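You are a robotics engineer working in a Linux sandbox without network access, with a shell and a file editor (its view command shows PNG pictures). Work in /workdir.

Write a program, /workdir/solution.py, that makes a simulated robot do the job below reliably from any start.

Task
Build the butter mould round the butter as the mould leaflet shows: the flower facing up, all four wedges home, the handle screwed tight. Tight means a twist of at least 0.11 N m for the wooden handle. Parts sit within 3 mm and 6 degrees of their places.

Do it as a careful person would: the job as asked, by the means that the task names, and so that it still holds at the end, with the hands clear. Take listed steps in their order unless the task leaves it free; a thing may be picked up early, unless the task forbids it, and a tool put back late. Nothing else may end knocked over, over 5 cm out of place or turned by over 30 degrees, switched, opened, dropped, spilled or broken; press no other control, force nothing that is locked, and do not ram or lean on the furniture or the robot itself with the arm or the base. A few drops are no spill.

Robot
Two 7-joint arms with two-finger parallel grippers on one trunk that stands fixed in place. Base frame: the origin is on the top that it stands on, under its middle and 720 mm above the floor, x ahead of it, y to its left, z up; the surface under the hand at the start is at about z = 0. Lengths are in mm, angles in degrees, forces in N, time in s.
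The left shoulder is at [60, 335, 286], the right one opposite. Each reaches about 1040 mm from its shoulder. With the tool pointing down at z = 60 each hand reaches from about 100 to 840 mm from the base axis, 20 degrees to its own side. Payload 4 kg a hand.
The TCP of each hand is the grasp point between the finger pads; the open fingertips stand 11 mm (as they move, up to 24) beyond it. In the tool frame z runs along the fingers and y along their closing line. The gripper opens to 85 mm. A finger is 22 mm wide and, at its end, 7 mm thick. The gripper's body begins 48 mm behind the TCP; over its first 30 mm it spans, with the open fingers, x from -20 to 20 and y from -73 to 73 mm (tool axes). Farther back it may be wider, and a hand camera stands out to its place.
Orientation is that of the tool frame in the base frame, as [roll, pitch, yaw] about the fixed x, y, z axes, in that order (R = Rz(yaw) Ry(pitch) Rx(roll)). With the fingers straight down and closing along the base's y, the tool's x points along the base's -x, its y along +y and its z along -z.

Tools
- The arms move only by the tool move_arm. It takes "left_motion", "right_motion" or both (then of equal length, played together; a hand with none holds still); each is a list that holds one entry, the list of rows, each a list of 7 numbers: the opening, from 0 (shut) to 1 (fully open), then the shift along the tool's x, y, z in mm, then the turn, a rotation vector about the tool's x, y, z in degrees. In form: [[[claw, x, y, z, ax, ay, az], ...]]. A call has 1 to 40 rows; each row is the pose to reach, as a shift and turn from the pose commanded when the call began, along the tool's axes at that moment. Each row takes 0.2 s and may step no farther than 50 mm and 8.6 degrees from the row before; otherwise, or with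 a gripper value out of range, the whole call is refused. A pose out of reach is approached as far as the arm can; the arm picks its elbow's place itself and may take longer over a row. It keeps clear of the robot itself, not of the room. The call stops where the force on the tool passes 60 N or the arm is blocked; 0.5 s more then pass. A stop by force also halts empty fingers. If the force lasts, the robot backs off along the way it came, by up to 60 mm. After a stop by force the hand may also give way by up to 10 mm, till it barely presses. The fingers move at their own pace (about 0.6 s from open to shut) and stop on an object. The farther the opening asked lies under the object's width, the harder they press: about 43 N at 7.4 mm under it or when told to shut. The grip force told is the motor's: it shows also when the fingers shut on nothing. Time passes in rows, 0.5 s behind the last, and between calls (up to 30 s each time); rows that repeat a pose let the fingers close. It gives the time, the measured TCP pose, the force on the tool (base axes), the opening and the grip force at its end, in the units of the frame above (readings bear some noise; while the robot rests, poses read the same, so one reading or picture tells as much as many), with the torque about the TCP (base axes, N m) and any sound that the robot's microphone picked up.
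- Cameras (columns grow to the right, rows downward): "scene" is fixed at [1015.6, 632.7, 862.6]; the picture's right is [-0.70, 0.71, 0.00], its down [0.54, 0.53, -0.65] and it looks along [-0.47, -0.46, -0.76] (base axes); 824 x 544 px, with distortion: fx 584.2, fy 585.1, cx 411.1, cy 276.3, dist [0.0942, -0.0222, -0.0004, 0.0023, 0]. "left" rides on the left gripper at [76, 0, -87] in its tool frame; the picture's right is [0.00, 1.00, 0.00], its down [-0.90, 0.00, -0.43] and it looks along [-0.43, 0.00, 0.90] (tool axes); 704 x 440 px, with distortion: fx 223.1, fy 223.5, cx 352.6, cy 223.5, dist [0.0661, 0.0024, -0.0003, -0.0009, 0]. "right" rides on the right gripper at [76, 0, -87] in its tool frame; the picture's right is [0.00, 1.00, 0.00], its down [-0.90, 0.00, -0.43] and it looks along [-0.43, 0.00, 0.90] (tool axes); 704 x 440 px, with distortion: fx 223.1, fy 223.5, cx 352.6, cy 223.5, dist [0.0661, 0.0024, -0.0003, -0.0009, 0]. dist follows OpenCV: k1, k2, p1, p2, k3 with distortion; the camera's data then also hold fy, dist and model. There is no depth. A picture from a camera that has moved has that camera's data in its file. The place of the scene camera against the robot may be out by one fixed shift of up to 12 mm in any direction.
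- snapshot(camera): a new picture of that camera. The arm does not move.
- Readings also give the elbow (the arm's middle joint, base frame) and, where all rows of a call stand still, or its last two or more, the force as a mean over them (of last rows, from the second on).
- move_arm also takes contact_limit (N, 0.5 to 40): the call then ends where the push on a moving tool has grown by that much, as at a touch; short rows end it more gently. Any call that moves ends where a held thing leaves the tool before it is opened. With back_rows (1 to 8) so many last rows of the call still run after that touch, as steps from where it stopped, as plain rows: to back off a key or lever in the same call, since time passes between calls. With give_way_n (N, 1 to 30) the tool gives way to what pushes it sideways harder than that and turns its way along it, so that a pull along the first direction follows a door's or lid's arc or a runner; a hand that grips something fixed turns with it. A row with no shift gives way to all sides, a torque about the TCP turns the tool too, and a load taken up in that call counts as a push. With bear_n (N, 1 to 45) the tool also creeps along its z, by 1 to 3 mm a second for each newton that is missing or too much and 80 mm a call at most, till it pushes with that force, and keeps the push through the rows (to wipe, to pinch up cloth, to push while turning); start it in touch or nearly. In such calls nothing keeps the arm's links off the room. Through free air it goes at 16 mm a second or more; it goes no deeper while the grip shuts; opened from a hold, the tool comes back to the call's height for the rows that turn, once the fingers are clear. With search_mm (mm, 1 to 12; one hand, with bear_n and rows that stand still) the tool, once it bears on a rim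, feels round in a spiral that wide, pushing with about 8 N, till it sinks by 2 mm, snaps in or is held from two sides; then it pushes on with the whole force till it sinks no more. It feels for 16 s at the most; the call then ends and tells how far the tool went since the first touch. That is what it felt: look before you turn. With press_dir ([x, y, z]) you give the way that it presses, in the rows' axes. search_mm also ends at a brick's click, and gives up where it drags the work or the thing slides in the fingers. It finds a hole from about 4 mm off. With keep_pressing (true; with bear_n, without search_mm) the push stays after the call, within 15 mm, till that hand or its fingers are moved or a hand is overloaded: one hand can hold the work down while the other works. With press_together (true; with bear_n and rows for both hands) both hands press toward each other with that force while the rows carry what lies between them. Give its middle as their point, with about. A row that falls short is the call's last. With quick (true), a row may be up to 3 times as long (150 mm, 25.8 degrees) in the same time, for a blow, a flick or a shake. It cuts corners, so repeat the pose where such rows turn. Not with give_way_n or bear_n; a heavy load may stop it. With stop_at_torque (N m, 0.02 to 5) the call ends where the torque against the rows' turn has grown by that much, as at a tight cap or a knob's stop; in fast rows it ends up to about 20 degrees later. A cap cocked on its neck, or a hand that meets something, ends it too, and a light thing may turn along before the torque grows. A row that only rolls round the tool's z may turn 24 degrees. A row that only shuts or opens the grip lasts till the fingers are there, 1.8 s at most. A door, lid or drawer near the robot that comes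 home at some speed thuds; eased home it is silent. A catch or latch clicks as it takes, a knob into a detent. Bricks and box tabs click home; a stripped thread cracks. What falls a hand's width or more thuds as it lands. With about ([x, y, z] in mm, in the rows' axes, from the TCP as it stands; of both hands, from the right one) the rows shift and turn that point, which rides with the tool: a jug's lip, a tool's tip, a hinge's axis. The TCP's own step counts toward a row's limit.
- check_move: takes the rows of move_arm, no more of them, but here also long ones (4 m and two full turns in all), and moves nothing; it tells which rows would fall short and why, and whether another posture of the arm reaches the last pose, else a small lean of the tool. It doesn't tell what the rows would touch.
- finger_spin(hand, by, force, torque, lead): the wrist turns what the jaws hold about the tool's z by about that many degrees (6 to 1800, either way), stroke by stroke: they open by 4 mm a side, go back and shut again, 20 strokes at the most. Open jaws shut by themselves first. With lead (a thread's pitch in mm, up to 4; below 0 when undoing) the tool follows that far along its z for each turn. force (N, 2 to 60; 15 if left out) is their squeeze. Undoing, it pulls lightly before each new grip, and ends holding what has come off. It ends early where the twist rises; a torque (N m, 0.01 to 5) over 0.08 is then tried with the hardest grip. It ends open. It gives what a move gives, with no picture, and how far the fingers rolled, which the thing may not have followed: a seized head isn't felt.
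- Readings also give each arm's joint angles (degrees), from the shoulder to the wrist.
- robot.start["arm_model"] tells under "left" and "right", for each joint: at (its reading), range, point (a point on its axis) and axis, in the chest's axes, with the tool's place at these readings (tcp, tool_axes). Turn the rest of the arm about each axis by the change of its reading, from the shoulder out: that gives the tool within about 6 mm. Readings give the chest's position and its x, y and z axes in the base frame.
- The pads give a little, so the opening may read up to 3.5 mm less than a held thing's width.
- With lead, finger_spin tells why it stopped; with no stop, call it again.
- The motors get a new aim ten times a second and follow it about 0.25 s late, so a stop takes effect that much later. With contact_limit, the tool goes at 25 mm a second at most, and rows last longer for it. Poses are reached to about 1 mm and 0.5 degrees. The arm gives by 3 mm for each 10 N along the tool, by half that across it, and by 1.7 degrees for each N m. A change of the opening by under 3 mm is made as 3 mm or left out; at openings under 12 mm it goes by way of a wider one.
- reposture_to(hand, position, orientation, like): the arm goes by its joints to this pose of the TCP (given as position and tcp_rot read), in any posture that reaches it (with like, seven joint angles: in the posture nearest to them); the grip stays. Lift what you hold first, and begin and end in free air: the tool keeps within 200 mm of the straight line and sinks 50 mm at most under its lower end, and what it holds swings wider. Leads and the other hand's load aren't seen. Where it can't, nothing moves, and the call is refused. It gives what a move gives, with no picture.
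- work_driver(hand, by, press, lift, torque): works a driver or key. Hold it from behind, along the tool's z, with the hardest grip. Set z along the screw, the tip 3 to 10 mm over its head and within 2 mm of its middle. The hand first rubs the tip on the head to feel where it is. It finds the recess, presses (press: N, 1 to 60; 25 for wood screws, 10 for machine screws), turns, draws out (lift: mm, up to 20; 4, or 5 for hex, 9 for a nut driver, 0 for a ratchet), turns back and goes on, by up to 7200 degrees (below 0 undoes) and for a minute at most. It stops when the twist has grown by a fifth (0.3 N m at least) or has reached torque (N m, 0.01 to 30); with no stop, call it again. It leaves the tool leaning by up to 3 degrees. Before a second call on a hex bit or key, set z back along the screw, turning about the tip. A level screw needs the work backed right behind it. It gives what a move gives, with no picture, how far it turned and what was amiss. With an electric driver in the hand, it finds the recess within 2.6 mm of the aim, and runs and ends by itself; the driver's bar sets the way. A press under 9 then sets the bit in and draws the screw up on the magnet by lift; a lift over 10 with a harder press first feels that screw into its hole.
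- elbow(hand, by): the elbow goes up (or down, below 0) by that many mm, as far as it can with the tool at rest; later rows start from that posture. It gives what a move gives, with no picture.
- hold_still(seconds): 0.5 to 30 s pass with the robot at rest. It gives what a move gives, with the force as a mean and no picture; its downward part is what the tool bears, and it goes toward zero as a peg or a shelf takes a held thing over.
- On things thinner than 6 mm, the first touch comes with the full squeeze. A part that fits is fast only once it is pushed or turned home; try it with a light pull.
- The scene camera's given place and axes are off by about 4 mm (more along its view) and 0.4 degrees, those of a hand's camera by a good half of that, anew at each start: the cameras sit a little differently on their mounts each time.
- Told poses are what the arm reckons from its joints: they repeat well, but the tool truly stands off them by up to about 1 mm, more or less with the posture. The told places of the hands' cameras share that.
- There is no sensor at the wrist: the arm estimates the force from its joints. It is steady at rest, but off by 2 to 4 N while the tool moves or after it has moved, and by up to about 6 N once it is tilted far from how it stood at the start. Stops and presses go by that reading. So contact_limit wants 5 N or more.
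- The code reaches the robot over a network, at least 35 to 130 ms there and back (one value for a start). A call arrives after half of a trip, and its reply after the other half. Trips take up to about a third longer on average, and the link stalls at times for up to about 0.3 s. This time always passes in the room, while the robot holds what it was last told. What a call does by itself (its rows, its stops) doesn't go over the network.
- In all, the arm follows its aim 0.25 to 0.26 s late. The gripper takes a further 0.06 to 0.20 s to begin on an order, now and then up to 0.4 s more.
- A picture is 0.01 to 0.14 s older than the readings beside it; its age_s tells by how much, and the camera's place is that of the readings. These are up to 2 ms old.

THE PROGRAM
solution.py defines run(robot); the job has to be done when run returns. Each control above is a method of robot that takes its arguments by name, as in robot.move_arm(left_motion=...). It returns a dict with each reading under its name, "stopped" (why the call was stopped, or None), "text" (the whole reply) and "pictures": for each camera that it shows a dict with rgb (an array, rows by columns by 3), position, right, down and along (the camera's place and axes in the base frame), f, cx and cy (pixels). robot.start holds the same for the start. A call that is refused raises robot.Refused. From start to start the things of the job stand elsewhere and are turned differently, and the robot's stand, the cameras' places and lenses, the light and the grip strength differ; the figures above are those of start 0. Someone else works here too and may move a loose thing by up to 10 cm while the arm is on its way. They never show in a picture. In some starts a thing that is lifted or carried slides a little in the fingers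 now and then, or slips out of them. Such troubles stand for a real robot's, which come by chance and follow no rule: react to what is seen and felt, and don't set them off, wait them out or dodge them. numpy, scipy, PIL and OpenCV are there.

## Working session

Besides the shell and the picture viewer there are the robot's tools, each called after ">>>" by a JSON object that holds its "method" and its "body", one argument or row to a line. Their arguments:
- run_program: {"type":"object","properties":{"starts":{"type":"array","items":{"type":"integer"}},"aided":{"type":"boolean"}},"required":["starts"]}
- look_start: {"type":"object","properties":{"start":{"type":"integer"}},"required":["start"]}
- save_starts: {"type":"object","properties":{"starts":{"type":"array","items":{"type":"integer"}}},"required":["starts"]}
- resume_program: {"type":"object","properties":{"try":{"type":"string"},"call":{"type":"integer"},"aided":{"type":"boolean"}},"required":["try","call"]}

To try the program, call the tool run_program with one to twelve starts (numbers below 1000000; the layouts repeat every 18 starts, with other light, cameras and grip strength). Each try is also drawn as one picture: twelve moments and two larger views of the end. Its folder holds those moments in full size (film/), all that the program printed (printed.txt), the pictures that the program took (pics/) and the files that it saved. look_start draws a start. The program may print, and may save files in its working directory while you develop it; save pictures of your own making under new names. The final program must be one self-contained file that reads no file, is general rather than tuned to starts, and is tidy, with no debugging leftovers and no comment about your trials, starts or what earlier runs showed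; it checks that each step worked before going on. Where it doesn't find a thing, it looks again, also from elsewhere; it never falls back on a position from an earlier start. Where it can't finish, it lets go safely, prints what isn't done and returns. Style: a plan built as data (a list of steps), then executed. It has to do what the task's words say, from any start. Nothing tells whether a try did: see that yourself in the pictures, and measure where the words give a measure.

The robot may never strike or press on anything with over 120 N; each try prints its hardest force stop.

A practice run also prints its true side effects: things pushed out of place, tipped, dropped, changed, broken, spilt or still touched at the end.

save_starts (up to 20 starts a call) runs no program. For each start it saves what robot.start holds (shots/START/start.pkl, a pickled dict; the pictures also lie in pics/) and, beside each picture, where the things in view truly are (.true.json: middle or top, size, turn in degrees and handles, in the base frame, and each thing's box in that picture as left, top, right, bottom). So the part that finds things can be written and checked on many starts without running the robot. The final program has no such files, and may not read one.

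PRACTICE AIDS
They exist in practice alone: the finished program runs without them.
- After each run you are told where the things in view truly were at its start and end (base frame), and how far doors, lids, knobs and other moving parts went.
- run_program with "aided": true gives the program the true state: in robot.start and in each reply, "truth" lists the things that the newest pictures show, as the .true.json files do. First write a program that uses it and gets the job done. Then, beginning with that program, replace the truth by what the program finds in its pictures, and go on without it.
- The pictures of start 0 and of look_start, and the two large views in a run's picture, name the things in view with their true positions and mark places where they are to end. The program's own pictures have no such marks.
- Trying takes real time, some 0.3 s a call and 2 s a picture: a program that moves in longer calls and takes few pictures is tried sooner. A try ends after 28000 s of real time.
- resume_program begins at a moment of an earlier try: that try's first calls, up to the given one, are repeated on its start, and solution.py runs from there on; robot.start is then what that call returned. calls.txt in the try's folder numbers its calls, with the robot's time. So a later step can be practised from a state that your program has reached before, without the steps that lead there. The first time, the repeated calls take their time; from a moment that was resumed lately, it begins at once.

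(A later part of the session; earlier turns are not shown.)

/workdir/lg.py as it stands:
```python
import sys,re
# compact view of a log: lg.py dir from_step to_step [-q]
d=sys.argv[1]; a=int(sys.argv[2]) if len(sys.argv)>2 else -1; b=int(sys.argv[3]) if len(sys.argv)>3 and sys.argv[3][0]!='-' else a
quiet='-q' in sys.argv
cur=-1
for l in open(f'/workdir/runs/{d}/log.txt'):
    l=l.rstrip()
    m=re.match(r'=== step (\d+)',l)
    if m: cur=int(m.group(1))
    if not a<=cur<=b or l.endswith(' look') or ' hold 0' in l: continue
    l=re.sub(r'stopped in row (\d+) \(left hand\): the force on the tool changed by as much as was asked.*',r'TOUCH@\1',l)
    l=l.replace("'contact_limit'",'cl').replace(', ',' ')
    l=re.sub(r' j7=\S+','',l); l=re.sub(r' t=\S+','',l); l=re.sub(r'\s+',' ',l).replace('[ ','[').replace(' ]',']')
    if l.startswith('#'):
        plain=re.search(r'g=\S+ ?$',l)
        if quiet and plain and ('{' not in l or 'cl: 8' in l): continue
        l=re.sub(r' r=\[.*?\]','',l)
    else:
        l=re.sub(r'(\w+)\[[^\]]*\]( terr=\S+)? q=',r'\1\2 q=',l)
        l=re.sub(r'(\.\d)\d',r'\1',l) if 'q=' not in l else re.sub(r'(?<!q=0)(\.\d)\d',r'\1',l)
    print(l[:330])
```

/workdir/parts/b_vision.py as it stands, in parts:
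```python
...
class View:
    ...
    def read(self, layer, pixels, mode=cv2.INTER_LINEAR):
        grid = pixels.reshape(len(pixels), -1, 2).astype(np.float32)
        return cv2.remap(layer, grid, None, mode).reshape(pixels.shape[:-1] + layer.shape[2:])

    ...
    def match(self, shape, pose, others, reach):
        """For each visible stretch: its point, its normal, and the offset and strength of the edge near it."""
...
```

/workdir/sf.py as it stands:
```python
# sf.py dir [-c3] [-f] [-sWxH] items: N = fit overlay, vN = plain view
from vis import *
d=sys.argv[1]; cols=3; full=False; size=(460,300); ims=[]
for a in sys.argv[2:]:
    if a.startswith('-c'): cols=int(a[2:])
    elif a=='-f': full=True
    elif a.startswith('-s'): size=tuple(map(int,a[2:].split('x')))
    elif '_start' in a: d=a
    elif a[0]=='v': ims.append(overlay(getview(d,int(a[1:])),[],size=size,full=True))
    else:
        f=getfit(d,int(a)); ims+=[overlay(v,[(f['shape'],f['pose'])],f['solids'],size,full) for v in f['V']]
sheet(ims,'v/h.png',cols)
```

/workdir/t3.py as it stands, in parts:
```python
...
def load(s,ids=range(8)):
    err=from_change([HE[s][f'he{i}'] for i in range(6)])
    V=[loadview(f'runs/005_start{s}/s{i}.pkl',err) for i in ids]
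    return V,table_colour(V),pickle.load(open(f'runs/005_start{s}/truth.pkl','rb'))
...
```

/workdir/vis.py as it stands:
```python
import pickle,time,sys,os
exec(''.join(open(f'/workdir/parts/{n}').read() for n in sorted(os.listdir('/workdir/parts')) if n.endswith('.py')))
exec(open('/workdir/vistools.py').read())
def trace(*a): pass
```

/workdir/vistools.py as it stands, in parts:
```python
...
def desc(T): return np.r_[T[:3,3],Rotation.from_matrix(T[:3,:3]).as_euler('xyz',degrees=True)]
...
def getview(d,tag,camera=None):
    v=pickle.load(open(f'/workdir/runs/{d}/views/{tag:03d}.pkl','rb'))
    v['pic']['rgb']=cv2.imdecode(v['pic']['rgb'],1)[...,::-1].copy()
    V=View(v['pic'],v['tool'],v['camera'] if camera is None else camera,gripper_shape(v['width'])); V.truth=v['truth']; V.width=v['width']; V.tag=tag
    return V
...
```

>>> {"method": "run_program", "body": {
  "starts": [1,2,3,4,5,6],
  "aided": true
}}

```text
start 1: the program ran to its end; ended at 146 s after 73 calls; force stops 0; side effects: none; picture: runs/013_start1/film.png
truly, at the start (base frame, mm): mould end middle [484.0, -59.0, 46.0], turned -175.0 degrees; mould side middle [604.0, -50.0, 43.0], turned 95.0 degrees; mould end middle [424.0, -64.0, 46.0], turned -175.0 degrees; mould side middle [544.0, -54.0, 43.0], turned 95.0 degrees; locking wedge middle [615.0, 396.0, 47.0], turned 90.0 degrees; locking wedge middle [615.0, 442.0, 47.0], turned 90.0 degrees; locking wedge middle [615.0, 488.0, 47.0], turned 90.0 degrees; locking wedge middle [615.0, 534.0, 47.0], turned 90.0 degrees; flower plate middle [650.0, 277.0, 8.0], turned 70.0 degrees; cold butter block middle [518.0, 465.0, 29.0], turned 180.0 degrees; mould lid middle [518.0, 550.0, 32.0], turned 180.0 degrees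; wooden handle middle [473.0, 610.0, 17.0], turned -104.0 degrees; mould leaflet middle [245.0, 237.0, 133.0], turned 92.0 degrees; butter board middle [510.0, 465.0, 21.0], turned 90.0 degrees; mould wall board middle [519.0, -56.0, 5.0], turned 95.0 degrees; mould base middle [500.0, 200.0, 15.0], turned 90.0 degrees
truly, at the end (base frame, mm): mould end middle [500.0, 260.0, 60.0], turned -90.0 degrees; mould side middle [604.0, -50.0, 43.0], turned 95.0 degrees; mould end middle [500.0, 140.0, 60.0], turned -90.0 degrees; mould side middle [544.0, -54.0, 43.0], turned 95.0 degrees; locking wedge middle [615.0, 396.0, 47.0], turned 90.0 degrees; locking wedge middle [615.0, 442.0, 47.0], turned 90.0 degrees; locking wedge middle [615.0, 488.0, 47.0], turned 90.0 degrees; locking wedge middle [615.0, 534.0, 47.0], turned 90.0 degrees; flower plate middle [644.0, 224.0, 8.0], turned 68.0 degrees; cold butter block middle [518.0, 465.0, 29.0], turned 180.0 degrees; mould lid middle [518.0, 550.0, 32.0], turned 180.0 degrees; wooden handle middle [473.0, 610.0, 17.0], turned -104.0 degrees; mould base middle [500.0, 200.0, 15.0], turned 90.0 degrees; butter board middle [510.0, 465.0, 21.0], turned 90.0 degrees; mould wall board middle [519.0, -56.0, 5.0], turned 95.0 degrees; mould leaflet middle [245.0, 237.0, 133.0], turned 92.0 degrees
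SETBACK the plate is not where it was
cpu 57 calls 73

start 2: the program ran to its end; ended at 319 s after 173 calls; force stops 0; side effects: none; picture: runs/013_start2/film.png
truly, at the start (base frame, mm): mould end middle [484.0, -45.0, 46.0], turned 173.0 degrees; mould side middle [603.0, -60.0, 43.0], turned 83.0 degrees; mould end middle [424.0, -38.0, 46.0], turned 173.0 degrees; mould side middle [543.0, -53.0, 43.0], turned 83.0 degrees; locking wedge middle [624.0, 405.0, 47.0], turned 92.0 degrees; locking wedge middle [622.0, 451.0, 47.0], turned 92.0 degrees; locking wedge middle [620.0, 497.0, 47.0], turned 92.0 degrees; locking wedge middle [618.0, 543.0, 47.0], turned 92.0 degrees; flower plate middle [468.0, 369.0, 18.0], turned 156.0 degrees; cold butter block middle [524.0, 470.0, 29.0], turned -178.0 degrees; mould lid middle [521.0, 555.0, 32.0], turned -178.0 degrees; wooden handle middle [702.0, 346.0, 17.0], turned 3.0 degrees; butter board middle [516.0, 470.0, 21.0], turned 92.0 degrees; mould wall board middle [519.0, -49.0, 5.0], turned 83.0 degrees; mould leaflet middle [263.0, 224.0, 133.0], turned 88.0 degrees; mould base middle [500.0, 200.0, 15.0], turned 90.0 degrees
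truly, at the end (base frame, mm): mould end middle [500.0, 259.0, 60.0], turned -90.0 degrees; mould side middle [464.0, 199.0, 63.0], turned 90.0 degrees; mould end middle [500.0, 140.0, 60.0], turned -90.0 degrees; mould side middle [536.0, 199.0, 63.0], turned 90.0 degrees; locking wedge middle [550.0, 259.0, 80.0], turned 90.0 degrees; locking wedge middle [622.0, 451.0, 47.0], turned 92.0 degrees; locking wedge middle [620.0, 497.0, 47.0], turned 92.0 degrees; locking wedge middle [618.0, 543.0, 47.0], turned 92.0 degrees; flower plate middle [500.0, 199.0, 38.0], turned 90.0 degrees; cold butter block middle [501.0, 199.0, 65.0], turned 90.0 degrees; mould lid middle [521.0, 555.0, 32.0], turned -178.0 degrees; wooden handle middle [702.0, 346.0, 17.0], turned 3.0 degrees; mould base middle [500.0, 200.0, 15.0], turned 90.0 degrees; mould leaflet middle [263.0, 224.0, 133.0], turned 88.0 degrees; butter board middle [516.0, 470.0, 21.0], turned 92.0 degrees; mould wall board middle [519.0, -49.0, 5.0], turned 83.0 degrees
SETBACK the wedge does not sit in its place
cpu 64 calls 173

start 3: the program ran to its end; ended at 267 s after 145 calls; force stops 0; side effects: none; picture: runs/013_start3/film.png
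truly, at the start (base frame, mm): mould end middle [480.0, -72.0, 46.0], turned 178.0 degrees; mould side middle [600.0, -77.0, 43.0], turned 88.0 degrees; mould end middle [420.0, -70.0, 46.0], turned 178.0 degrees; mould side middle [540.0, -74.0, 43.0], turned 88.0 degrees; locking wedge middle [611.0, 395.0, 47.0], turned 91.0 degrees; locking wedge middle [610.0, 441.0, 47.0], turned 91.0 degrees; locking wedge middle [609.0, 487.0, 47.0], turned 91.0 degrees; locking wedge middle [608.0, 533.0, 47.0], turned 91.0 degrees; flower plate middle [443.0, 364.0, 18.0], turned -170.0 degrees; cold butter block middle [513.0, 461.0, 29.0], turned -179.0 degrees; mould lid middle [511.0, 546.0, 32.0], turned -179.0 degrees; wooden handle middle [647.0, 256.0, 17.0], turned 36.0 degrees; mould leaflet middle [255.0, 209.0, 133.0], turned 92.0 degrees; mould wall board middle [515.0, -73.0, 5.0], turned 88.0 degrees; butter board middle [505.0, 461.0, 21.0], turned 91.0 degrees; mould base middle [500.0, 200.0, 15.0], turned 90.0 degrees
truly, at the end (base frame, mm): mould end middle [499.0, 260.0, 60.0], turned -90.0 degrees; mould side middle [437.0, 200.0, 63.0], turned 90.0 degrees; mould end middle [500.0, 140.0, 60.0], turned -90.0 degrees; mould side middle [552.0, 199.0, 63.0], turned 89.0 degrees; locking wedge middle [611.0, 395.0, 47.0], turned 91.0 degrees; locking wedge middle [610.0, 441.0, 47.0], turned 91.0 degrees; locking wedge middle [609.0, 487.0, 47.0], turned 91.0 degrees; locking wedge middle [608.0, 533.0, 47.0], turned 91.0 degrees; flower plate middle [500.0, 200.0, 38.0], turned 90.0 degrees; cold butter block middle [517.0, 199.0, 65.0], turned 89.0 degrees; mould lid middle [511.0, 546.0, 32.0], turned -179.0 degrees; wooden handle middle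 [647.0, 256.0, 17.0], turned 36.0 degrees; mould base middle [500.0, 200.0, 15.0], turned 90.0 degrees; mould leaflet middle [255.0, 209.0, 133.0], turned 92.0 degrees; butter board middle [505.0, 461.0, 21.0], turned 91.0 degrees; mould wall board middle [515.0, -73.0, 5.0], turned 88.0 degrees
SETBACK the side does not go onto the tenons
cpu 62 calls 145

start 4: the program ran to its end; ended at 198 s after 98 calls; force stops 0; side effects: none; picture: runs/013_start4/film.png
truly, at the start (base frame, mm): mould end middle [490.0, -57.0, 46.0], turned -178.0 degrees; mould side middle [610.0, -53.0, 43.0], turned 92.0 degrees; mould end middle [430.0, -58.0, 46.0], turned -178.0 degrees; mould side middle [550.0, -55.0, 43.0], turned 92.0 degrees; locking wedge middle [618.0, 389.0, 47.0], turned 90.0 degrees; locking wedge middle [618.0, 435.0, 47.0], turned 90.0 degrees; locking wedge middle [618.0, 481.0, 47.0], turned 90.0 degrees; locking wedge middle [618.0, 527.0, 47.0], turned 90.0 degrees; flower plate middle [415.0, 536.0, 18.0], turned 89.0 degrees; cold butter block middle [521.0, 458.0, 29.0], turned 180.0 degrees; mould lid middle [521.0, 543.0, 32.0], turned 180.0 degrees; wooden handle middle [522.0, 607.0, 17.0], turned -79.0 degrees; butter board middle [513.0, 458.0, 21.0], turned 90.0 degrees; mould leaflet middle [263.0, 223.0, 133.0], turned 96.0 degrees; mould base middle [500.0, 200.0, 15.0], turned 90.0 degrees; mould wall board middle [525.0, -56.0, 5.0], turned 92.0 degrees
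truly, at the end (base frame, mm): mould end middle [500.0, 259.0, 60.0], turned -90.0 degrees; mould side middle [610.0, -53.0, 43.0], turned 92.0 degrees; mould end middle [500.0, 140.0, 60.0], turned -90.0 degrees; mould side middle [550.0, -55.0, 43.0], turned 92.0 degrees; locking wedge middle [618.0, 389.0, 47.0], turned 90.0 degrees; locking wedge middle [618.0, 435.0, 47.0], turned 90.0 degrees; locking wedge middle [618.0, 481.0, 47.0], turned 90.0 degrees; locking wedge middle [618.0, 527.0, 47.0], turned 90.0 degrees; flower plate middle [500.0, 199.0, 38.0], turned -90.0 degrees; cold butter block middle [501.0, 198.0, 65.0], turned 91.0 degrees; mould lid middle [521.0, 543.0, 32.0], turned 180.0 degrees; wooden handle middle [522.0, 607.0, 17.0], turned -79.0 degrees; mould base middle [500.0, 200.0, 15.0], turned 90.0 degrees; mould leaflet middle [263.0, 223.0, 133.0], turned 96.0 degrees; mould wall board middle [525.0, -56.0, 5.0], turned 92.0 degrees; butter board middle [513.0, 458.0, 21.0], turned 90.0 degrees
SETBACK the arm was stopped: stopped in row 22 (left hand): the held thing left the tool; the commanded pose is now the measured one
cpu 60 calls 98

start 5: the program ran to its end; ended at 310 s after 166 calls; force stops 0; side effects: none; picture: runs/013_start5/film.png
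truly, at the start (base frame, mm): mould end middle [474.0, -78.0, 46.0], turned -172.0 degrees; mould side middle [593.0, -61.0, 43.0], turned 98.0 degrees; mould end middle [415.0, -86.0, 46.0], turned -172.0 degrees; mould side middle [534.0, -69.0, 43.0], turned 98.0 degrees; locking wedge middle [622.0, 396.0, 47.0], turned 88.0 degrees; locking wedge middle [623.0, 442.0, 47.0], turned 88.0 degrees; locking wedge middle [625.0, 488.0, 47.0], turned 88.0 degrees; locking wedge middle [626.0, 534.0, 47.0], turned 88.0 degrees; flower plate middle [647.0, 300.0, 14.0], turned -104.0 degrees; cold butter block middle [527.0, 468.0, 29.0], turned 178.0 degrees; mould lid middle [530.0, 553.0, 32.0], turned 178.0 degrees; wooden handle middle [668.0, 434.0, 17.0], turned 40.0 degrees; butter board middle [519.0, 469.0, 21.0], turned 88.0 degrees; mould wall board middle [509.0, -73.0, 5.0], turned 98.0 degrees; mould leaflet middle [254.0, 232.0, 133.0], turned 90.0 degrees; mould base middle [500.0, 200.0, 15.0], turned 90.0 degrees
truly, at the end (base frame, mm): mould end middle [500.0, 259.0, 60.0], turned -90.0 degrees; mould side middle [464.0, 200.0, 63.0], turned 90.0 degrees; mould end middle [501.0, 139.0, 60.0], turned -90.0 degrees; mould side middle [537.0, 199.0, 63.0], turned 90.0 degrees; locking wedge middle [582.0, 288.0, 38.0], turned 78.0 degrees; locking wedge middle [623.0, 442.0, 47.0], turned 88.0 degrees; locking wedge middle [625.0, 488.0, 47.0], turned 88.0 degrees; locking wedge middle [626.0, 534.0, 47.0], turned 88.0 degrees; cold butter block middle [500.0, 199.0, 65.0], turned 90.0 degrees; mould lid middle [530.0, 553.0, 32.0], turned 178.0 degrees; wooden handle middle [668.0, 434.0, 17.0], turned 40.0 degrees; mould base middle [500.0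, 200.0, 15.0], turned 90.0 degrees; butter board middle [519.0, 469.0, 21.0], turned 88.0 degrees; mould leaflet middle [254.0, 232.0, 133.0], turned 90.0 degrees; mould wall board middle [509.0, -73.0, 5.0], turned 98.0 degrees
SETBACK the wedge has slipped out of the fingers
cpu 63 calls 166

start 6: the program ran to its end; ended at 380 s after 219 calls; force stops 0; side effects: none; picture: runs/013_start6/film.png
truly, at the start (base frame, mm): mould end middle [480.0, -69.0, 46.0], turned -179.0 degrees; mould side middle [600.0, -67.0, 43.0], turned 91.0 degrees; mould end middle [420.0, -70.0, 46.0], turned -179.0 degrees; mould side middle [540.0, -68.0, 43.0], turned 91.0 degrees; locking wedge middle [614.0, 396.0, 47.0], turned 90.0 degrees; locking wedge middle [614.0, 442.0, 47.0], turned 90.0 degrees; locking wedge middle [614.0, 488.0, 47.0], turned 90.0 degrees; locking wedge middle [614.0, 534.0, 47.0], turned 90.0 degrees; flower plate middle [543.0, 351.0, 18.0], turned -176.0 degrees; cold butter block middle [517.0, 465.0, 29.0], turned 180.0 degrees; mould lid middle [517.0, 550.0, 32.0], turned 180.0 degrees; wooden handle middle [427.0, 352.0, 27.0], turned 143.0 degrees; butter board middle [509.0, 465.0, 21.0], turned 90.0 degrees; mould wall board middle [515.0, -68.0, 5.0], turned 91.0 degrees; mould leaflet middle [261.0, 228.0, 133.0], turned 96.0 degrees; mould base middle [500.0, 200.0, 15.0], turned 90.0 degrees
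truly, at the end (base frame, mm): mould end middle [499.0, 260.0, 60.0], turned -90.0 degrees; mould side middle [463.0, 199.0, 63.0], turned 90.0 degrees; mould end middle [500.0, 140.0, 60.0], turned -90.0 degrees; mould side middle [536.0, 200.0, 63.0], turned 90.0 degrees; locking wedge middle [549.0, 259.0, 80.0], turned 91.0 degrees; locking wedge middle [550.0, 139.0, 80.0], turned 90.0 degrees; locking wedge middle [450.0, 260.0, 80.0], turned 90.0 degrees; locking wedge middle [614.0, 534.0, 47.0], turned 90.0 degrees; cold butter block middle [499.0, 199.0, 65.0], turned 91.0 degrees; mould lid middle [517.0, 550.0, 32.0], turned 180.0 degrees; butter board middle [509.0, 465.0, 21.0], turned 90.0 degrees; mould base middle [500.0, 200.0, 15.0], turned 90.0 degrees
SETBACK the fingers missed the wedge
cpu 68 calls 219
```

```bash
cd /workdir; echo "--- 1"; python3 lg.py 013_start1 2 2 | head -8; echo "--- 2"; python3 lg.py 013_start2 6 6 -q| tail -14; echo "--- 3"; python3 lg.py 013_start3 4 5 -q; echo "--- 4"; python3 lg.py 013_start4 3 3
```

```text
--- 1
=== step 2 plate (resume at call 62)
 grip: plate[649.5 276.1 0.7 0.8 0.0 69.9] terr=1.2 0.7 76 [649.8 276.0 23.8 -179.1 0.0 69.9]
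#63 move 13 p=[663.8 213.5 82.4] F=[-1.4 0.3 0.7] w=76.8 g=0.0
#65 move 5 p=[650.4 275.0 65.5] F=[0.4 0.7 -0.5] w=76.8 g=0.0
 inspect: plate terr=52.5 q=0.47 l=13 n=433 [649.6 276.2 -0.3 -1.1 -0.5 69.7] fit#13
SETBACK the plate is not where it was
#68 move 1 p=[650.4 275.1 65.2] F=[0.3 0.7 -0.5] w=85.2 g=0.0
#69 move 7 p=[650.3 275.3 165.3] F=[0.1 0.5 -1.0] w=85.2 g=0.0
--- 2
 grip: wedge[623.9 405.7 12.1 0.0 -0.0 2.2] terr=0.7 0.0 32 [623.8 405.6 91.0 -179.9 -0.0 2.2]
 held: wedge terr=0.9 q=0.68 l=68 n=44 [549.2 259.1 90.1 0.0 0.2 0.4] 0.6 [-1.2 -0.5 -0.2 -0.2 0.1 1.1] fit#54
 base: base terr=0.7 q=0.85 l=85 n=137 [500.1 200.2 0.0 -0.0 0.0 0.1] fit#55
 base:host: end terr=0.7 q=0.71 l=71 n=76 [500.8 140.0 24.7 -0.2 -0.0 0.1] [0.1 0.1 -0.0 -0.0 0.0 0.1] fit#56
 base:host: end terr=0.6 q=0.72 l=72 n=54 [499.9 259.5 24.3 -0.2 0.1 0.3] [0.0 0.1 0. -0.0 0. 0.1] fit#57
 held: wedge terr=0.7 q=0.71 l=71 n=45 [549.4 260.0 78.2 -0.0 0.3 0.3] 0.6 [-0.8 0.1 -0.8 -0.3 0.9 0.9] fit#58
 base: base terr=0.3 q=0.87 l=87 n=133 [500.2 199.9 0.0 -0.0 0.0 0.1] fit#59
 base:host: end terr=1.0 q=0.70 l=70 n=76 [501. 139.8 24.8 -0.2 -0. 0.2] [0.0 0.1 -0.0 -0.0 0.0 0.0] fit#60
 base:host: end terr=0.5 q=0.74 l=74 n=64 [500.0 259.3 24.4 -0.2 0.1 0.3] [0.0 0.0 0. -0. 0. 0.0] fit#61
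 lined: [-0.6 0.5 33.7 -0.0 0.3 0.2]
#162 move 18 {cl: 6} p=[550.1 259.5 123.8] F=[0.5 -1.0 1.0] w=16.0 g=36.2
 down: [0.6 -0.4 -0.4 -0.3 -0.0 -0.2]
 confirm: wedge terr=1.3 q=0.44 l=44 n=31 [550.1 260.1 44.1 0.3 -0.4 -0.2] [0.0 0.6 -0.3 0.3 -0.4 -0.4] fit#62
SETBACK the wedge does not sit in its place
--- 3
=== step 4 side (resume at call 99)
 grip: side[539.4 -75.6 9.3 0.1 -0.0 87.9] terr=2.1 0.5 42 [539.5 -75.6 68.8 179.8 0.0 -92.0]
 inspect: side terr=2.1 q=0.85 l=87 n=276 [539.7 -74.7 10.4 -0. -0. 87.9] fit#33
 grip: side[539.7 -74.7 10.4 -0. -0. 87.9] terr=0.8 0.5 42 [539.7 -74.7 69.8 -180. 0. -92.0]
 held: side terr=0.4 q=0.78 l=78 n=51 [586.1 200.3 47.3 -0.2 -0.0 -89.7] 0.7 [-0.1 0.4 1.2 0.1 -1.3 -0.0] fit#34
 base: base terr=0.8 q=0.81 l=81 n=94 [499.2 199.3 0.3 -0.0 0.0 0.1] fit#35
 base:host: end terr=1.2 q=0.79 l=79 n=128 [499.8 138.9 24.9 -0.0 0.1 0.1] [0.2 -0.0 -0.0 -0.0 -0.0 0.0] fit#36
 base:host: end terr=1.1 q=0.75 l=75 n=46 [498.7 259.7 24.6 0.0 0.0 0.5] [-0.0 -0.5 -0.0 0.0 -0.0 0.4] fit#37
 held: side terr=0.7 q=0.75 l=75 n=57 [579.5 199.5 33.6 -0.2 0.0 -89.8] 0.7 [0.2 0.1 0.7 0.0 -1.0 -0.1] fit#38
 base: base terr=1.0 q=0.80 l=80 n=92 [499.1 199.2 0.4 -0.0 0.0 0.1] fit#39
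 base:host: end terr=1.2 q=0.76 l=76 n=125 [499.6 138.7 25. -0.0 0.1 0.1] [-0.0 -0.1 -0.0 -0.0 0.0 0.] fit#40
 base:host: end terr=1.4 q=0.71 l=71 n=34 [498.6 259.5 24.6 0.0 0.0 0.6] [0.0 -0.1 -0.0 0.0 0. 0.0] fit#41
#112 move 7 {cl: 5} p=[579.7 198.4 89.6] F=[-0.7 -1.7 5.3] w=16.0 g=33.0
 touched: [0.5 44.4 -0.5 0.5 0.1 0.0]
#113 move 18 {cl: 6} p=[555.9 199.7 89.2] F=[1.8 -0.9 6.5] w=16.0 g=32.7
 slid: [-0.5 20.1 -0.3 0.0 -0.1 -0.0]
#119 move 11 {cl: 6} p=[535.1 200.1 111.0] F=[2.1 -1.6 2.5] w=16.0 g=33.0
 home: [-0.5 -0.0 -0.3 0.0 0.0 0.1]
 confirm: side terr=1.0 q=0.75 l=75 n=77 [535.1 199.3 29.5 -0.4 0.1 -89.4] [-0.0 -0.0 -0.8 -0.4 0.1 0.3] fit#42
=== step 5 side (resume at call 124)
 grip: side[599.9 -76.9 8.9 -0.0 0.0 87.9] terr=1.5 0.5 42 [599.8 -76.8 68.4 -179.9 -0.0 -92.0]
 inspect: side terr=1.5 q=0.80 l=77 n=278 [599.6 -77.2 10.1 -0.0 0.0 88.] fit#43
 grip: side[599.6 -77.2 10.1 -0.0 0.0 88.] terr=0.5 0.5 42 [599.6 -77.1 69.6 -179.9 -0.0 -92.]
 held: side terr=0.9 q=0.71 l=71 n=51 [410.7 199.6 47.3 -0.3 0.0 -89.9] 0.7 [-0.6 0.5 0.4 0.1 -0.4 -0.2] fit#44
 base: base terr=1.2 q=0.74 l=74 n=59 [499.4 199.7 0.5 -0.0 0.0 0.1] fit#45
 base:host: end terr=0.9 q=0.78 l=78 n=126 [498.7 139.2 25.0 -0.1 0.0 0.4] [-1.1 -0. -0.0 -0.0 -0.0 0.3] fit#46
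 base:host: end terr=0.3 q=0.53 l=53 n=9 [498.6 260.1 24.7 0.0 0.0 0.5] [-0.2 0.1 -0.0 0. 0. -0.0] fit#47
 held: side terr=1.2 q=0.78 l=78 n=54 [419.1 199.9 34.3 0.3 0.1 -89.3] 0.7 [-0.3 -0.1 0.5 -0.0 -1.3 0.1] fit#48
 base: base terr=0.8 q=0.70 l=70 n=59 [499.6 199.7 0.5 -0.0 0.0 0.0] fit#49
 base:host: end terr=1.5 q=0.75 l=75 n=125 [498.5 139.1 25.1 -0.1 -0.0 0.5] [-0.2 -0.0 -0.0 0.0 -0.0 0.1] fit#50
 base:host: end terr=0.4 q=0.11 l=11 n=1 [499.1 260.1 24.8 0.0 0.0 0.5] [-0.0 0.0 -0. -0. -0. 0.0] fit#51
#137 move 7 {cl: 5} p=[420.1 199.6 89.8] F=[0.1 -1.6 3.4] w=16.0 g=32.9
 touched: [-0.1 -43.1 -1.1 0.1 0.1 0.0]
#138 move 17 {cl: 6} p=[436.6 199.8 89.7] F=[-0.8 -0.7 3.4] w=16.0 g=32.6 TOUCH@15
 slid: [-0.0 -26.9 -0.1 -0.2 -0.1 -0.4]
SETBACK the side does not go onto the tenons
--- 4
=== step 3 butter (resume at call 81)
 grip: butter[521.3 458.3 9.3 0.0 0.0 -0.0] terr=0.8 0.1 74 [521.3 458.3 37.8 -179.9 0.0 -0.0]
#82 move 16 p=[466.3 423.6 112.8] F=[-0.7 1.2 0.8] w=73.9 g=0.1
#84 move 5 p=[521.2 458.1 87.7] F=[-0.1 1.1 0.3] w=73.9 g=0.0
 inspect: butter terr=0.8 q=0.70 l=56 n=169 [521.2 458.3 8.9 0.1 0.0 0.2] fit#23
 grip: butter[521.2 458.3 8.9 0.1 0.0 0.2] terr=1.1 0.1 74 [521.2 458.2 37.4 -179.8 0.0 0.2]
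#86 move 2 p=[521.1 458.0 87.8] F=[-0.1 1.1 0.1] w=73.9 g=0.0
#87 move 13 {cl: 8} p=[521.4 458.7 37.2] F=[0.0 0.8 0.1] w=73.9 g=0.2
#88 move 1 p=[521.5 458.7 37.3] F=[-0.2 0.7 0.4] w=50.9 g=1.4
#89 move 2 p=[521.5 458.7 37.3] F=[0.0 0.5 0.4] w=50.9 g=2.3
#90 move 4 p=[521.6 458.9 49.3] F=[-1.6 -1.4 -1.1] w=50.6 g=1.6
#91 move 23 p=[500.0 198.6 137.5] F=[1.8 -0.2 -1.3] w=50.6 g=1.9 stopped in row 22 (left hand): the held thing left the tool; the commanded pose is now the measured one
SETBACK the arm was stopped: stopped in row 22 (left hand): the held thing left the tool; the commanded pose is now the measured one
#93 move 1 p=[500.2 198.4 138.3] F=[1.4 -0.1 0.1] w=85.1 g=0.1
#94 move 8 p=[500.0 198.1 238.0] F=[-1.7 0.7 -0.9] w=85.1 g=0.0
#95 move 16 p=[500.0 198.3 199.3] F=[-0.5 0.4 -1.7] w=85.1 g=0.0
#97 move 15 p=[499.7 198.4 200.3] F=[-1.0 -0.8 -0.2] w=85.1 g=0.2
```

```bash
cd /workdir && echo "--- 5"; python3 lg.py 013_start5 6 6 | tail -16; echo "--- 6"; python3 lg.py 013_start6 9 9; grep -h -E "^  (held|confirm)" runs/013_start*/log.txt | wc -l
```

```text
--- 5
=== step 6 wedge (resume at call 150)
 grip: wedge[622.2 396.7 12.3 -0.0 0.0 -4.0] terr=0.9 0.1 32 [622.3 396.7 91.3 179.9 0.0 -4.0]
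#151 move 15 p=[565.3 365.4 152.4] F=[-0.2 -1.3 0.3] w=31.8 g=0.1
#153 move 5 p=[622.3 396.8 125.9] F=[-0.2 -0.8 0.5] w=31.8 g=0.1
 inspect: wedge terr=0.9 q=0.73 l=74 n=82 [622.3 396.1 12.2 0. 0. -3.1] fit#53
 grip: wedge[622.3 396.1 12.2 0. 0. -3.1] terr=0.4 0.0 32 [622.3 396.1 91.2 -180. 0. -3.1]
#155 move 2 p=[622.4 396.2 126.6] F=[-0.3 -0.7 0.9] w=31.8 g=0.1
#156 move 10 {cl: 8} p=[622.2 395.8 91.4] F=[-0.2 -0.6 0.1] w=31.8 g=0.0
#157 move 1 p=[622.2 395.7 91.1] F=[0.0 -0.6 0.2] w=16.1 g=45.0
#158 move 6 p=[622.7 396.1 127.0] F=[0.2 -1.5 -0.3] w=16.1 g=45.1
#159 move 19 p=[567.8 293.6 195.9] F=[1.0 -0.6 0.5] w=0.0 g=34.2 stopped in row 12 (left hand): the held thing left the tool; the commanded pose is now the measured one heard: thud
SETBACK the wedge has slipped out of the fingers
#161 move 1 p=[567.8 293.4 195.9] F=[1.0 -0.8 0.0] w=85.0 g=0.0
#162 move 7 p=[568.2 292.9 296.5] F=[0.5 -1.4 -0.1] w=85.0 g=0.0
#163 move 6 p=[567.5 293.5 199.2] F=[0.6 -0.8 0.4] w=85.0 g=0.1
#165 move 16 p=[568.4 293.2 200.2] F=[0.4 -0.7 -0.7] w=85.0 g=0.1
--- 6
=== step 9 wedge (resume at call 205)
 grip: wedge[615.3 534.1 11.7 0.0 -0.0 -26.9] terr=1.4 0.4 32 [615.3 534.1 90.7 -179.9 -0.0 -26.9]
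#206 move 12 p=[550.5 527.9 152.4] F=[-0.3 -1.0 -0.6] w=32.6 g=0.1
#208 move 5 p=[615.7 533.8 125.7] F=[-2.3 -0.3 -0.8] w=32.6 g=0.1
 inspect: wedge terr=1.4 q=0.59 l=61 n=78 [615.8 532.8 12.2 0.0 -0.0 -22.4] fit#87
 grip: wedge[615.8 532.8 12.2 0.0 -0.0 -22.4] terr=2.2 0.4 32 [615.8 532.8 91.1 -179.9 -0.0 -22.4]
#210 move 2 p=[615.8 532.8 126.3] F=[-2.9 -0.9 -0.2] w=32.6 g=0.0
#211 move 10 {cl: 8} p=[615.4 533.0 91.0] F=[-1.1 -0.3 0.2] w=32.6 g=0.0
#212 move 1 p=[615.5 533.0 91.3] F=[-1.0 -0.4 0.7] w=18.2 g=42.8
SETBACK the fingers missed the wedge
#214 move 1 p=[615.4 533.0 91.1] F=[-1.1 -0.3 0.2] w=85.1 g=0.0
#215 move 8 p=[615.2 533.4 191.5] F=[-0.3 -0.6 -1.9] w=84.8 g=0.0
#216 move 6 p=[615.9 533.4 200.2] F=[-3.5 -0.8 -0.7] w=85.1 g=0.1
#218 move 16 p=[615.0 533.6 200.0] F=[0.5 -2.6 -0.5] w=84.8 g=0.1
99
```

```bash
cd /workdir && for s in 2 3 5 6; do python3 lg.py 013_start$s 3 3 | grep -E "w=(4|50|51)|held|confirm" | sed -E 's/ (p|F)=\[[^]]*\]//g' | tr '\n' ';' | cut -c1-700; echo; done; python3 sf.py 013_start4 -c2 -s540x340 v92 v96 013_start5 v164 v166
```

```text
#87 move 1 w=50.8 g=2.1;#88 move 2 w=50.8 g=2.3;#89 move 4 w=50.8 g=1.9;#90 move 23 w=50.8 g=1.6; held: butter terr=1.7 q=0.59 l=59 n=60 [501.5 199.1 109.9 -0.4 -0.0 -89.4] 0.6 [-1.1 -0.3 0.8 0.0 0.8 0.2] fit#24;#92 move 4 w=50.8 g=1.3; held: butter terr=1.5 q=0.62 l=62 n=62 [501.1 199.7 98.3 0.1 -0.5 -90.0] 0.6 [-1.4 0.3 0.4 0.0 0.5 0.1] fit#28;#94 move 22 {cl: 6} w=50.8 g=1.6; confirm: butter terr=1.7 q=0.70 l=70 n=81 [499.7 200.1 46.6 -1.7 -1.4 -90.4] [-0.4 -0.8 0.7 -1.6 -1.4 -0.6] fit#32;

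#87 move 1 w=50.8 g=2.0;#88 move 2 w=50.8 g=2.5;#89 move 4 w=50.8 g=2.0;#90 move 22 w=50.8 g=2.1; held: butter terr=0.6 q=0.68 l=68 n=60 [499.5 199.6 110.2 -0.3 0.1 -89.6] 0.6 [0.5 0.5 2.0 0.2 1.4 0.0] fit#24;#92 move 4 w=50.8 g=1.7; held: butter terr=2.1 q=0.69 l=69 n=59 [499.5 199.6 99.3 -0.0 -0.3 -89.5] 0.6 [-0.0 -0.3 -0.2 -0.0 0.2 0.0] fit#28;#94 move 24 {cl: 6} w=50.8 g=1.9; confirm: butter terr=1.9 q=0.68 l=68 n=81 [500.5 199.3 46.7 0.1 -1.3 -90.8] [0.5 1.1 0.5 0.1 -1.3 -1.0] fit#32;

#88 move 1 w=50.4 g=2.5;#89 move 2 w=50.4 g=3.5;#90 move 4 w=50.4 g=2.5;#91 move 22 w=50.4 g=2.5; held: butter terr=0.9 q=0.68 l=68 n=60 [500.1 199.4 109.0 -0.1 0.1 -90.2] 0.7 [-0.0 -0.2 1.4 -0.0 0.9 0.1] fit#24;#93 move 4 w=50.4 g=1.9; held: butter terr=2.7 q=0.67 l=67 n=59 [500.2 199.2 98.1 0.1 -0.5 -89.8] 0.7 [-0.3 -0.2 0.4 -0.0 1.1 0.3] fit#28;#95 move 22 {cl: 6} w=50.4 g=1.4; confirm: butter terr=1.3 q=0.75 l=75 n=78 [499.9 199.9 46.0 -1.8 -1.3 -90.0] [-0.4 -0.5 0.2 -1.8 -1.3 -0.1] fit#32;

#87 move 1 w=50.9 g=2.3;#88 move 2 w=50.9 g=2.4;#89 move 4 w=50.6 g=1.9;#90 move 22 w=50.6 g=2.4; held: butter terr=1.3 q=0.68 l=68 n=54 [499.8 200.8 111.2 0.1 -0.2 -89.9] 0.7 [-0.0 -0.3 2. -0.1 2.2 -0.5] fit#24;#92 move 4 w=50.6 g=1.7; held: butter terr=2.4 q=0.62 l=62 n=55 [500.6 199.6 98.8 -0.3 -0.1 -89.8] 0.7 [0.6 -0.3 0.7 0.0 1.6 0.4] fit#28;#94 move 2 w=50.6 g=2.0; held: butter terr=2.5 q=0.69 l=69 n=56 [501.1 199.2 99.6 0.1 0.2 -90.1] 0.7 [0.0 0.0 0.1 0.1 -0.0 -0.0] fit#32;#96 move 24 {cl: 6} w=50.6 g=2.3; confirm: butter terr=1.9 q=0.81 l=81 n=79 [499.5 199.9 44.2 -2. -1. -89.6] [-0.5 -0.9 -1.7 -2. -0.9 0.1] fit#36;
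```

View /workdir/v/h.png

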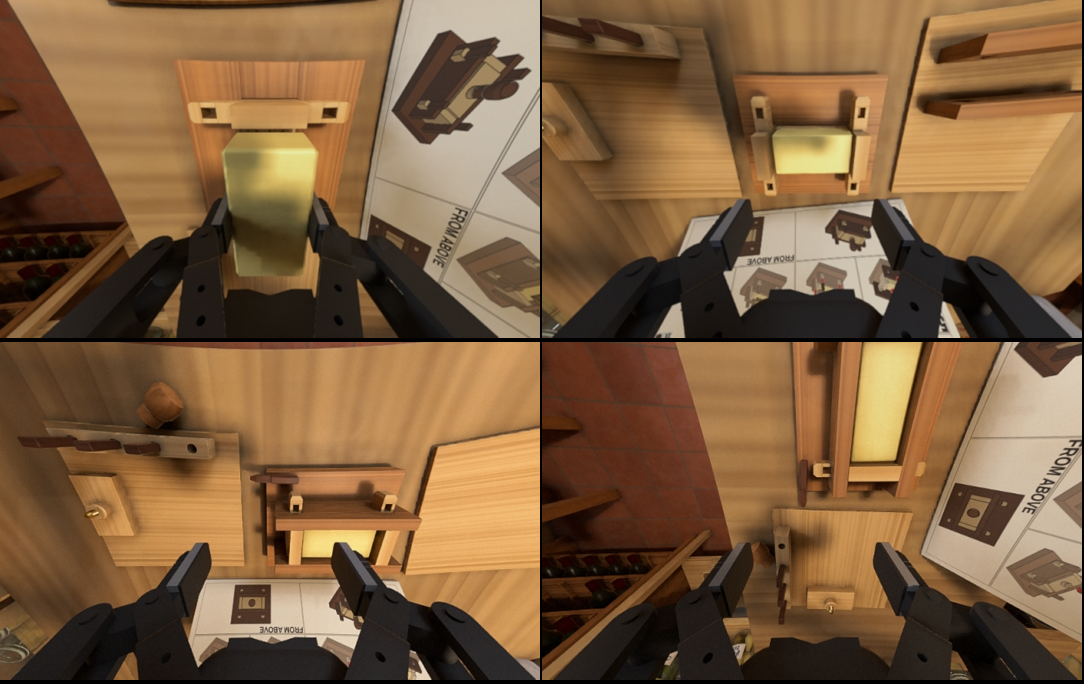

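```bash
cd /workdir && cat > t8.py <<'E'
exec(open('vis.py').read())
import re,glob
v=getview('013_start4',92); print([(t['name'],t['centre']) for t in v.truth if 'block' in t['name']],desc(v.tool))
for f in sorted(glob.glob('runs/013_start*/log.txt')):
    out=[]
    for l in open(f):
        m=re.match(r'\s+held: (\w+)\[(.*?)\] terr=(\S+) q=(\S+) l=\S+ n=\d+ \[(.*?)\] (\S+) \[(.*?)\]',l)
        if m:
            d=np.array(m.group(7).split(),float); out.append(f"{m.group(1)[:2]}{m.group(3)}/{m.group(4)[2:]}/{m.group(6)[2:]}"+('!'+str(d.round()) if abs(d).max()>2.5 else ''))
    print(f[9:15],*out)
print([ (t['name'],t['centre'],t['size'],t['yaw']) for t in getview('013_start5',164).truth if 'wedge' in t['name']][0])
for f in sorted(glob.glob('runs/013_start*/residuals.txt')):
    R=np.loadtxt(f); ok=(R[:,1]==0)&(R[:,2]>1); r=R[:,3:]; m=ok[1:]&ok[:-1]
    print(r[ok].std(0),[round(np.corrcoef(r[1:][m,k],r[:-1][m,k])[0,1],2) for k in range(3)], 'zero moves',r[(R[:,2]<1e-6)].std(0))
E
python3 t8.py
```

```text
[('cold butter block', [499.0, 198.0, 124.0])] [500.  198.6 137.5 180.    0.3 -89.9]
start1 en0.6/82/82 en0.9/82/85 en5.6/58/82![-0. -0.  5. -0.  0. -0.] en0.9/82/82
start2 en0.6/80/80 en0.7/79/79 en1.2/82/83 en1.1/81/81 pl0.6/67/70 pl1.1/69/72 bu1.7/59/64 bu1.5/62/66 si0.6/59/60 si0.5/69/72 si0.6/57/56 si0.6/66/66 we0.9/68/69 we0.7/71/68
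start3 en0.8/83/83 en1.3/83/82 en0.8/84/85 en1.1/86/86 pl1.4/74/75 pl1.2/74/75 bu0.6/68/63 bu2.1/69/69 si0.4/78/78 si0.7/75/77 si0.9/71/73 si1.2/78/79
start4 en0.5/81/81 en0.5/79/80 en1.1/82/82 en1.5/80/82 pl1.0/73/75 pl0.6/75/77
start5 en0.2/81/80 en1.1/82/82 en0.9/83/83 en0.9/80/81 pl0.9/74/76 pl0.5/75/77 bu0.9/68/72 bu2.7/67/74 si0.4/70/78 si0.9/80/79 si0.7/71/72 si1.1/76/76
start6 en1.1/78/79 en1.3/75/73 en0.9/81/82 en0.3/78/80 pl1.1/73/76 pl1.4/73/75 bu1.3/68/72 bu2.4/62/71 bu2.5/69/70 si0.2/71/53![ 0. -1. -3. -0.  4.  1.] si1.7/79/81 si0.7/75/79 si1.0/78/84 we1.0/72/68 we1.0/77/79 we1.3/79/74 we0.8/74/79 we1.5/78/72 we1.0/65/67
('locking wedge', [582.0, 288.0, 38.0], [16.0, 10.0, 70.0], 78.0)
[0.49 0.48 0.6 ] [np.float64(-0.14), np.float64(-0.4), np.float64(0.05)] zero moves [0.31 0.38 0.79]
[0.46 0.39 0.6 ] [np.float64(-0.3), np.float64(-0.43), np.float64(-0.14)] zero moves [0.26 0.17 0.5 ]
[0.44 0.41 0.72] [np.float64(-0.42), np.float64(-0.24), np.float64(-0.38)] zero moves [0.28 0.22 0.55]
[0.42 0.34 0.71] [np.float64(-0.27), np.float64(-0.56), np.float64(-0.23)] zero moves [0.12 0.08 0.29]
[0.46 0.36 0.62] [np.float64(-0.27), np.float64(-0.14), np.float64(-0.21)] zero moves [0.16 0.11 0.6 ]
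[0.51 0.36 0.63] [np.float64(-0.22), np.float64(-0.35), np.float64(-0.31)] zero moves [0.4  0.24 0.71]
```

```bash
cd /workdir && ls runs/013_start6/ && sed -n '5,8p' runs/013_start6/calls.txt | cut -c1-300; du -sh runs
```

```text
calls.txt
film
film.png
fits
log.txt
pics
printed.txt
residuals.txt
solution.py
state0.pkl
state1.pkl
state2.pkl
state3.pkl
state4.pkl
state5.pkl
state6.pkl
state7.pkl
state8.pkl
state9.pkl
views
5 8.1 s snapshot
6 10.6 s move_arm
7 10.7 s snapshot
8 13.2 s move_arm
808M	runs
```

```bash
cd /workdir && cat > t8.py <<'E'
import numpy as np,glob
S={n:[] for n in (1,2,3,4,5)}
for f in sorted(glob.glob('runs/013_start*/residuals.txt')):
    R=np.loadtxt(f); ok=(R[:,1]==0)&(R[:,2]<62); r=R[:,3:]
    for n in S:
        S[n]+=[r[i:i+n].sum(0) for i in range(len(r)-n) if ok[i:i+n].all() and R[i,2]>1 and R[i+n-1,2]>1]
for n in S: print(n,len(S[n]),np.std(S[n],0).round(2),np.mean(S[n],0).round(2))
E
python3 t8.py; df -h /workdir | tail -1; du -sh runs/013_start6/*/ 
```

```text
1 243 [0.39 0.34 0.62] [-0.01  0.01  0.09]
2 71 [0.44 0.44 0.81] [-0.03  0.03  0.28]
3 76 [0.38 0.33 0.48] [0.01 0.04 0.15]
4 63 [0.42 0.36 0.43] [-0.03  0.09  0.13]
5 43 [0.44 0.41 0.47] [0.01 0.07 0.  ]
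/dev/vda        252G  2.3G   79G   3% /
3.8M	runs/013_start6/film/
352K	runs/013_start6/fits/
31M	runs/013_start6/pics/
30M	runs/013_start6/views/
```

```bash
cd /workdir && cat x2.py | head -30; ls runs; for d in runs/009* runs/010*; do echo $d; grep -v '^#' $d/log.txt | tail -22 | cut -c1-150; done | head -70; python3 -c "
import pickle; s=pickle.load(open('shots/0/start.pkl','rb')); m=s['arm_model']['left']; print(m if not isinstance(m,dict) else {k:(v if k!='joints' else [(j['range'],j['point']) for j in v]) for k,v in m.items()})"
```

```text
h=w.hand; t,=w.bench.of_kind('handle')
def canon(t):
    z=t.pose[:3,2]; t.pose=frame(*t.pose[:3,3],pitch=angle_between(z,UP),yaw=bearing(z))
def gr(tilt,flip): return frame(z=34,pitch=tilt)@downward(0,0,fingertip(36)-9,180*flip)
h.opening=58
V=[w.look_from(downward(*t.middle[:2],110,a)@frame(-40)) for a in (90,0,-90)]
f=w.bench.refit(t,V,(4,4,4,0,0,6)); trace('h',t,f,V); t.pose=f.pose; canon(t)
tool=min((t.pose@gr(-90,k) for k in (0,1)),key=lambda p:abs(wrist_angle(p)))
w.travel(raised(tool,60)); h.look(); w.go(tool,contact_limit=8); h.set_opening(0); w.held=t; w.grip=inv(h.pose)@t.pose
w.go(raised(h.pose,20))
lay=frame(500,480,10,yaw=90)@resting(t.shape,0,86)
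w.travel(raised(lay,15)@inv(w.grip)); w.see_held(h.look())
w.go(raised(lay,-3)@inv(w.grip),contact_limit=6); w.let_go(20); w.go(raised(h.pose,50))
V=[w.look_from(downward(*t.middle[:2],90,a)@frame(-40)) for a in (0,-90)]
f=w.bench.refit(t,V,(4,4,0,0,0,6)); trace('h',t,f,V); t.pose=f.pose; canon(t)
tool=t.pose@gr(-38,1); print(desc(tool),file=LOG)
w.travel(tool@frame(z=-45)); V=[h.look()]; f=w.bench.refit(t,V); trace('h',t,f,V)
w.go(tool,contact_limit=8); h.set_opening(0); w.held=t; w.grip=inv(h.pose)@t.pose
w.go(raised(h.pose,25))
stand=frame(500,480,10,yaw=90)
w.travel(raised(stand,15)@inv(w.grip)); w.see_held(h.look())
w.go(raised(stand,5)@inv(w.grip)); w.go(raised(stand,-4)@inv(w.grip),contact_limit=6); w.let_go(24); w.go(h.pose@frame(z=-45)); t.pose=frame(*t.pose[:2,3],10)
w.pick(t)
lid,=w.bench.of_kind('lid')
w.travel(lid.pose@frame(z=43+16,yaw=90)@inv(w.grip))
for z in (6,3):
    v=h.look(); w.see_held(v); f=fit(lid.shape,lid.pose,(1,1,1,.3,.3,1),[v],w.bench.solids(lid)); trace('lid',lid,f,[v]); lid.pose=f.pose
    w.go(lid.pose@frame(z=43+z,yaw=90)@inv(w.grip))
w.go(lid.pose@frame(z=28,yaw=90)@inv(w.grip),contact_limit=6); trace('on stud',change_between(lid.pose,t.pose))
h.look()
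002_start0
003_start0
004_start0
005_start0
005_start1
005_start2
005_start3
005_start4
005_start5
005_start6
005_start7
005_start8
006_start0
007_start0
008_start0
009_start1
009_start2
010_start2
010_start3
011_start0
012_start0
013_start1
013_start2
013_start3
013_start4
013_start5
013_start6
runs/009_start1
=== end (resume at call 0)
   X free 50 56 [50.4, 50.4, 50.4, 50.4]
   X free 50.2 56 [50.4, 50.4, 50.4, 50.4]
   X free 50.4 70 [50.4, 50.4, 50.4, 50.4]
   X butter 50.5 [(50.8, 1.9), (50.0, 3.4), (50.0, 3.6), (50.0, 3.9)] lifted (50.0, 2.9) (50.0, 3.2) 36.0
   X butter 50.2 [(50.8, 2.0), (50.4, 0.2), (50.4, 0.2), (50.4, 0.1)] lifted (50.4, 0.1) (50.4, 0.1) 29.0
   X butter 49.9 [(50.4, 0.1), (50.4, 0.1), (50.4, 0.0), (50.4, 0.2)] lifted (50.8, 0.0) (50.8, 0.3) 29.0
   X butter 49.7 [(49.6, 0.6), (50.0, 0.6), (50.0, 0.1), (50.0, 0.0)]
   X butter 49.5 [(50.0, 0.7), (50.0, 0.0), (49.6, 0.6), (49.6, 0.6)]
   X butter 49.3 [(50.0, 0.3), (50.0, 0.8), (49.6, 1.4), (49.6, 0.7)]
runs/009_start2
=== end (resume at call 0)
   X free 50 56 [50.4, 50.4, 50.4, 50.4]
   X free 50.2 56 [50.4, 50.4, 50.4, 50.4]
   X free 50.4 70 [50.4, 50.4, 50.4, 50.4]
   X butter 50.5 [(50.8, 2.0), (50.0, 3.3), (49.6, 4.8), (51.2, 1.5)] lifted (51.2, 1.5) (51.2, 1.0) 29.0
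   X butter 50.2 [(50.8, 1.4), (49.6, 4.5), (50.0, 4.0), (49.6, 4.3)] lifted (49.6, 4.2) (49.6, 4.3) 37.0
   X butter 49.9 [(50.4, 2.4), (50.0, 4.3), (50.4, 2.4), (50.0, 4.1)] lifted (50.0, 3.7) (50.0, 3.8) 37.0
   X butter 49.7 [(50.4, 2.6), (50.4, 3.1), (50.0, 4.1), (50.4, 3.0)]
   X butter 49.5 [(50.4, 3.1), (50.4, 2.8), (50.0, 3.6), (49.6, 4.1)]
   X butter 49.3 [(49.2, 16.1), (49.2, 0.1), (49.2, 0.1), (49.2, 0.1)]
runs/010_start2
=== end (resume at call 0)
   X 70 [(50.8, 1.7), (50.0, 4.1), (51.2, 0.1), (51.2, 0.1), (51.2, 0.1), (51.2, 0.1)]
   X 57 [(49.6, 4.9), (49.2, 21.1), (51.2, 0.0), (51.2, 0.0), (51.2, 0.2), (51.2, 0.0)]
   X 57 pause [(51.2, 1.1), (51.2, 0.1), (51.2, 0.2), (51.2, 0.1), (51.2, 0.1), (51.2, 0.0)]
   X 54.5 [(50.0, 4.3), (51.2, 0.0), (51.2, 0.1), (51.2, 0.1), (51.2, 0.1), (51.2, 0.0)]
   X ramp [(50.4, 2.6), (51.2, 0.2), (51.2, 0.0), (51.2, 0.1), (51.2, 0.0), (51.2, 0.1)]
   X 62 [(50.8, 1.2), (51.2, 0.1), (51.2, 0.0), (51.2, 0.1), (51.2, 0.0), (51.2, 0.0)]
runs/010_start3
=== end (resume at call 0)
   X 70 [(50.8, 2.2), (50.0, 4.2), (51.2, 1.0), (50.0, 3.9), (50.0, 5.0), (50.0, 4.2)]
   X 57 [(50.8, 1.6), (51.2, 0.9), (50.8, 1.2), (50.5, 6.4), (51.2, 0.8), (51.2, 1.2)]
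   X 57 pause [(51.2, 0.8), (50.8, 1.4), (51.2, 1.3), (50.8, 1.5), (50.0, 3.6), (50.0, 3.9)]
   X 54.5 [(50.8, 1.7), (51.2, 1.0), (50.0, 3.3), (49.5, 4.4), (51.2, 1.8), (51.2, 1.2)]
   X ramp [(50.5, 2.4), (50.0, 3.6), (49.5, 4.2), (51.2, 1.6), (50.0, 3.6), (50.0, 3.1)]
   X 62 [(50.8, 1.7), (50.8, 2.2), (51.2, 1.3), (50.0, 4.3), (51.2, 1.0), (52.8, 1.7)]
{'at': [0.96, 19.43, 29.41, 90.94, -9.8, 72.22, -149.97], 'range': [[-175.0, 175.0], [-126.0, 126.0], [-175.0, 175.0], [2.0, 145.0], [-175.0, 175.0], [-117.0, 117.0], [-175.0, 175.0]], 'point': [[60.0, 330.0, -128.3], [60.1, 335.4, 0.0], [130.2, 340.6, 198.4], [203.0, 333.8, 395.8], [377.6, 427.7, 331.1], [465.0, 478.1, 298.8], [465.0, 478.1, 131.4]], 'axis': [[0.0, 0.0, -1.0], [0.0167, 0.9999, 0.0], [0.3326, -0.0056, 0.9431], [-0.4485, 0.8787, 0.1633], [0.8241, 0.4773, -0.3052], [-0.5008, 0.8655, 0.0013], [-0.0005, 0.0012, -1.0]], 'slides': [False, False, False, False, False, False, False], 'tcp': [464.9, 478.3, -10.7], 'tool_axes': [[-1.0, -0.0005, 0.0005], [-0.0005, 1.0, 0.0012], [-0.0005, 0.0012, -1.0]]}
```

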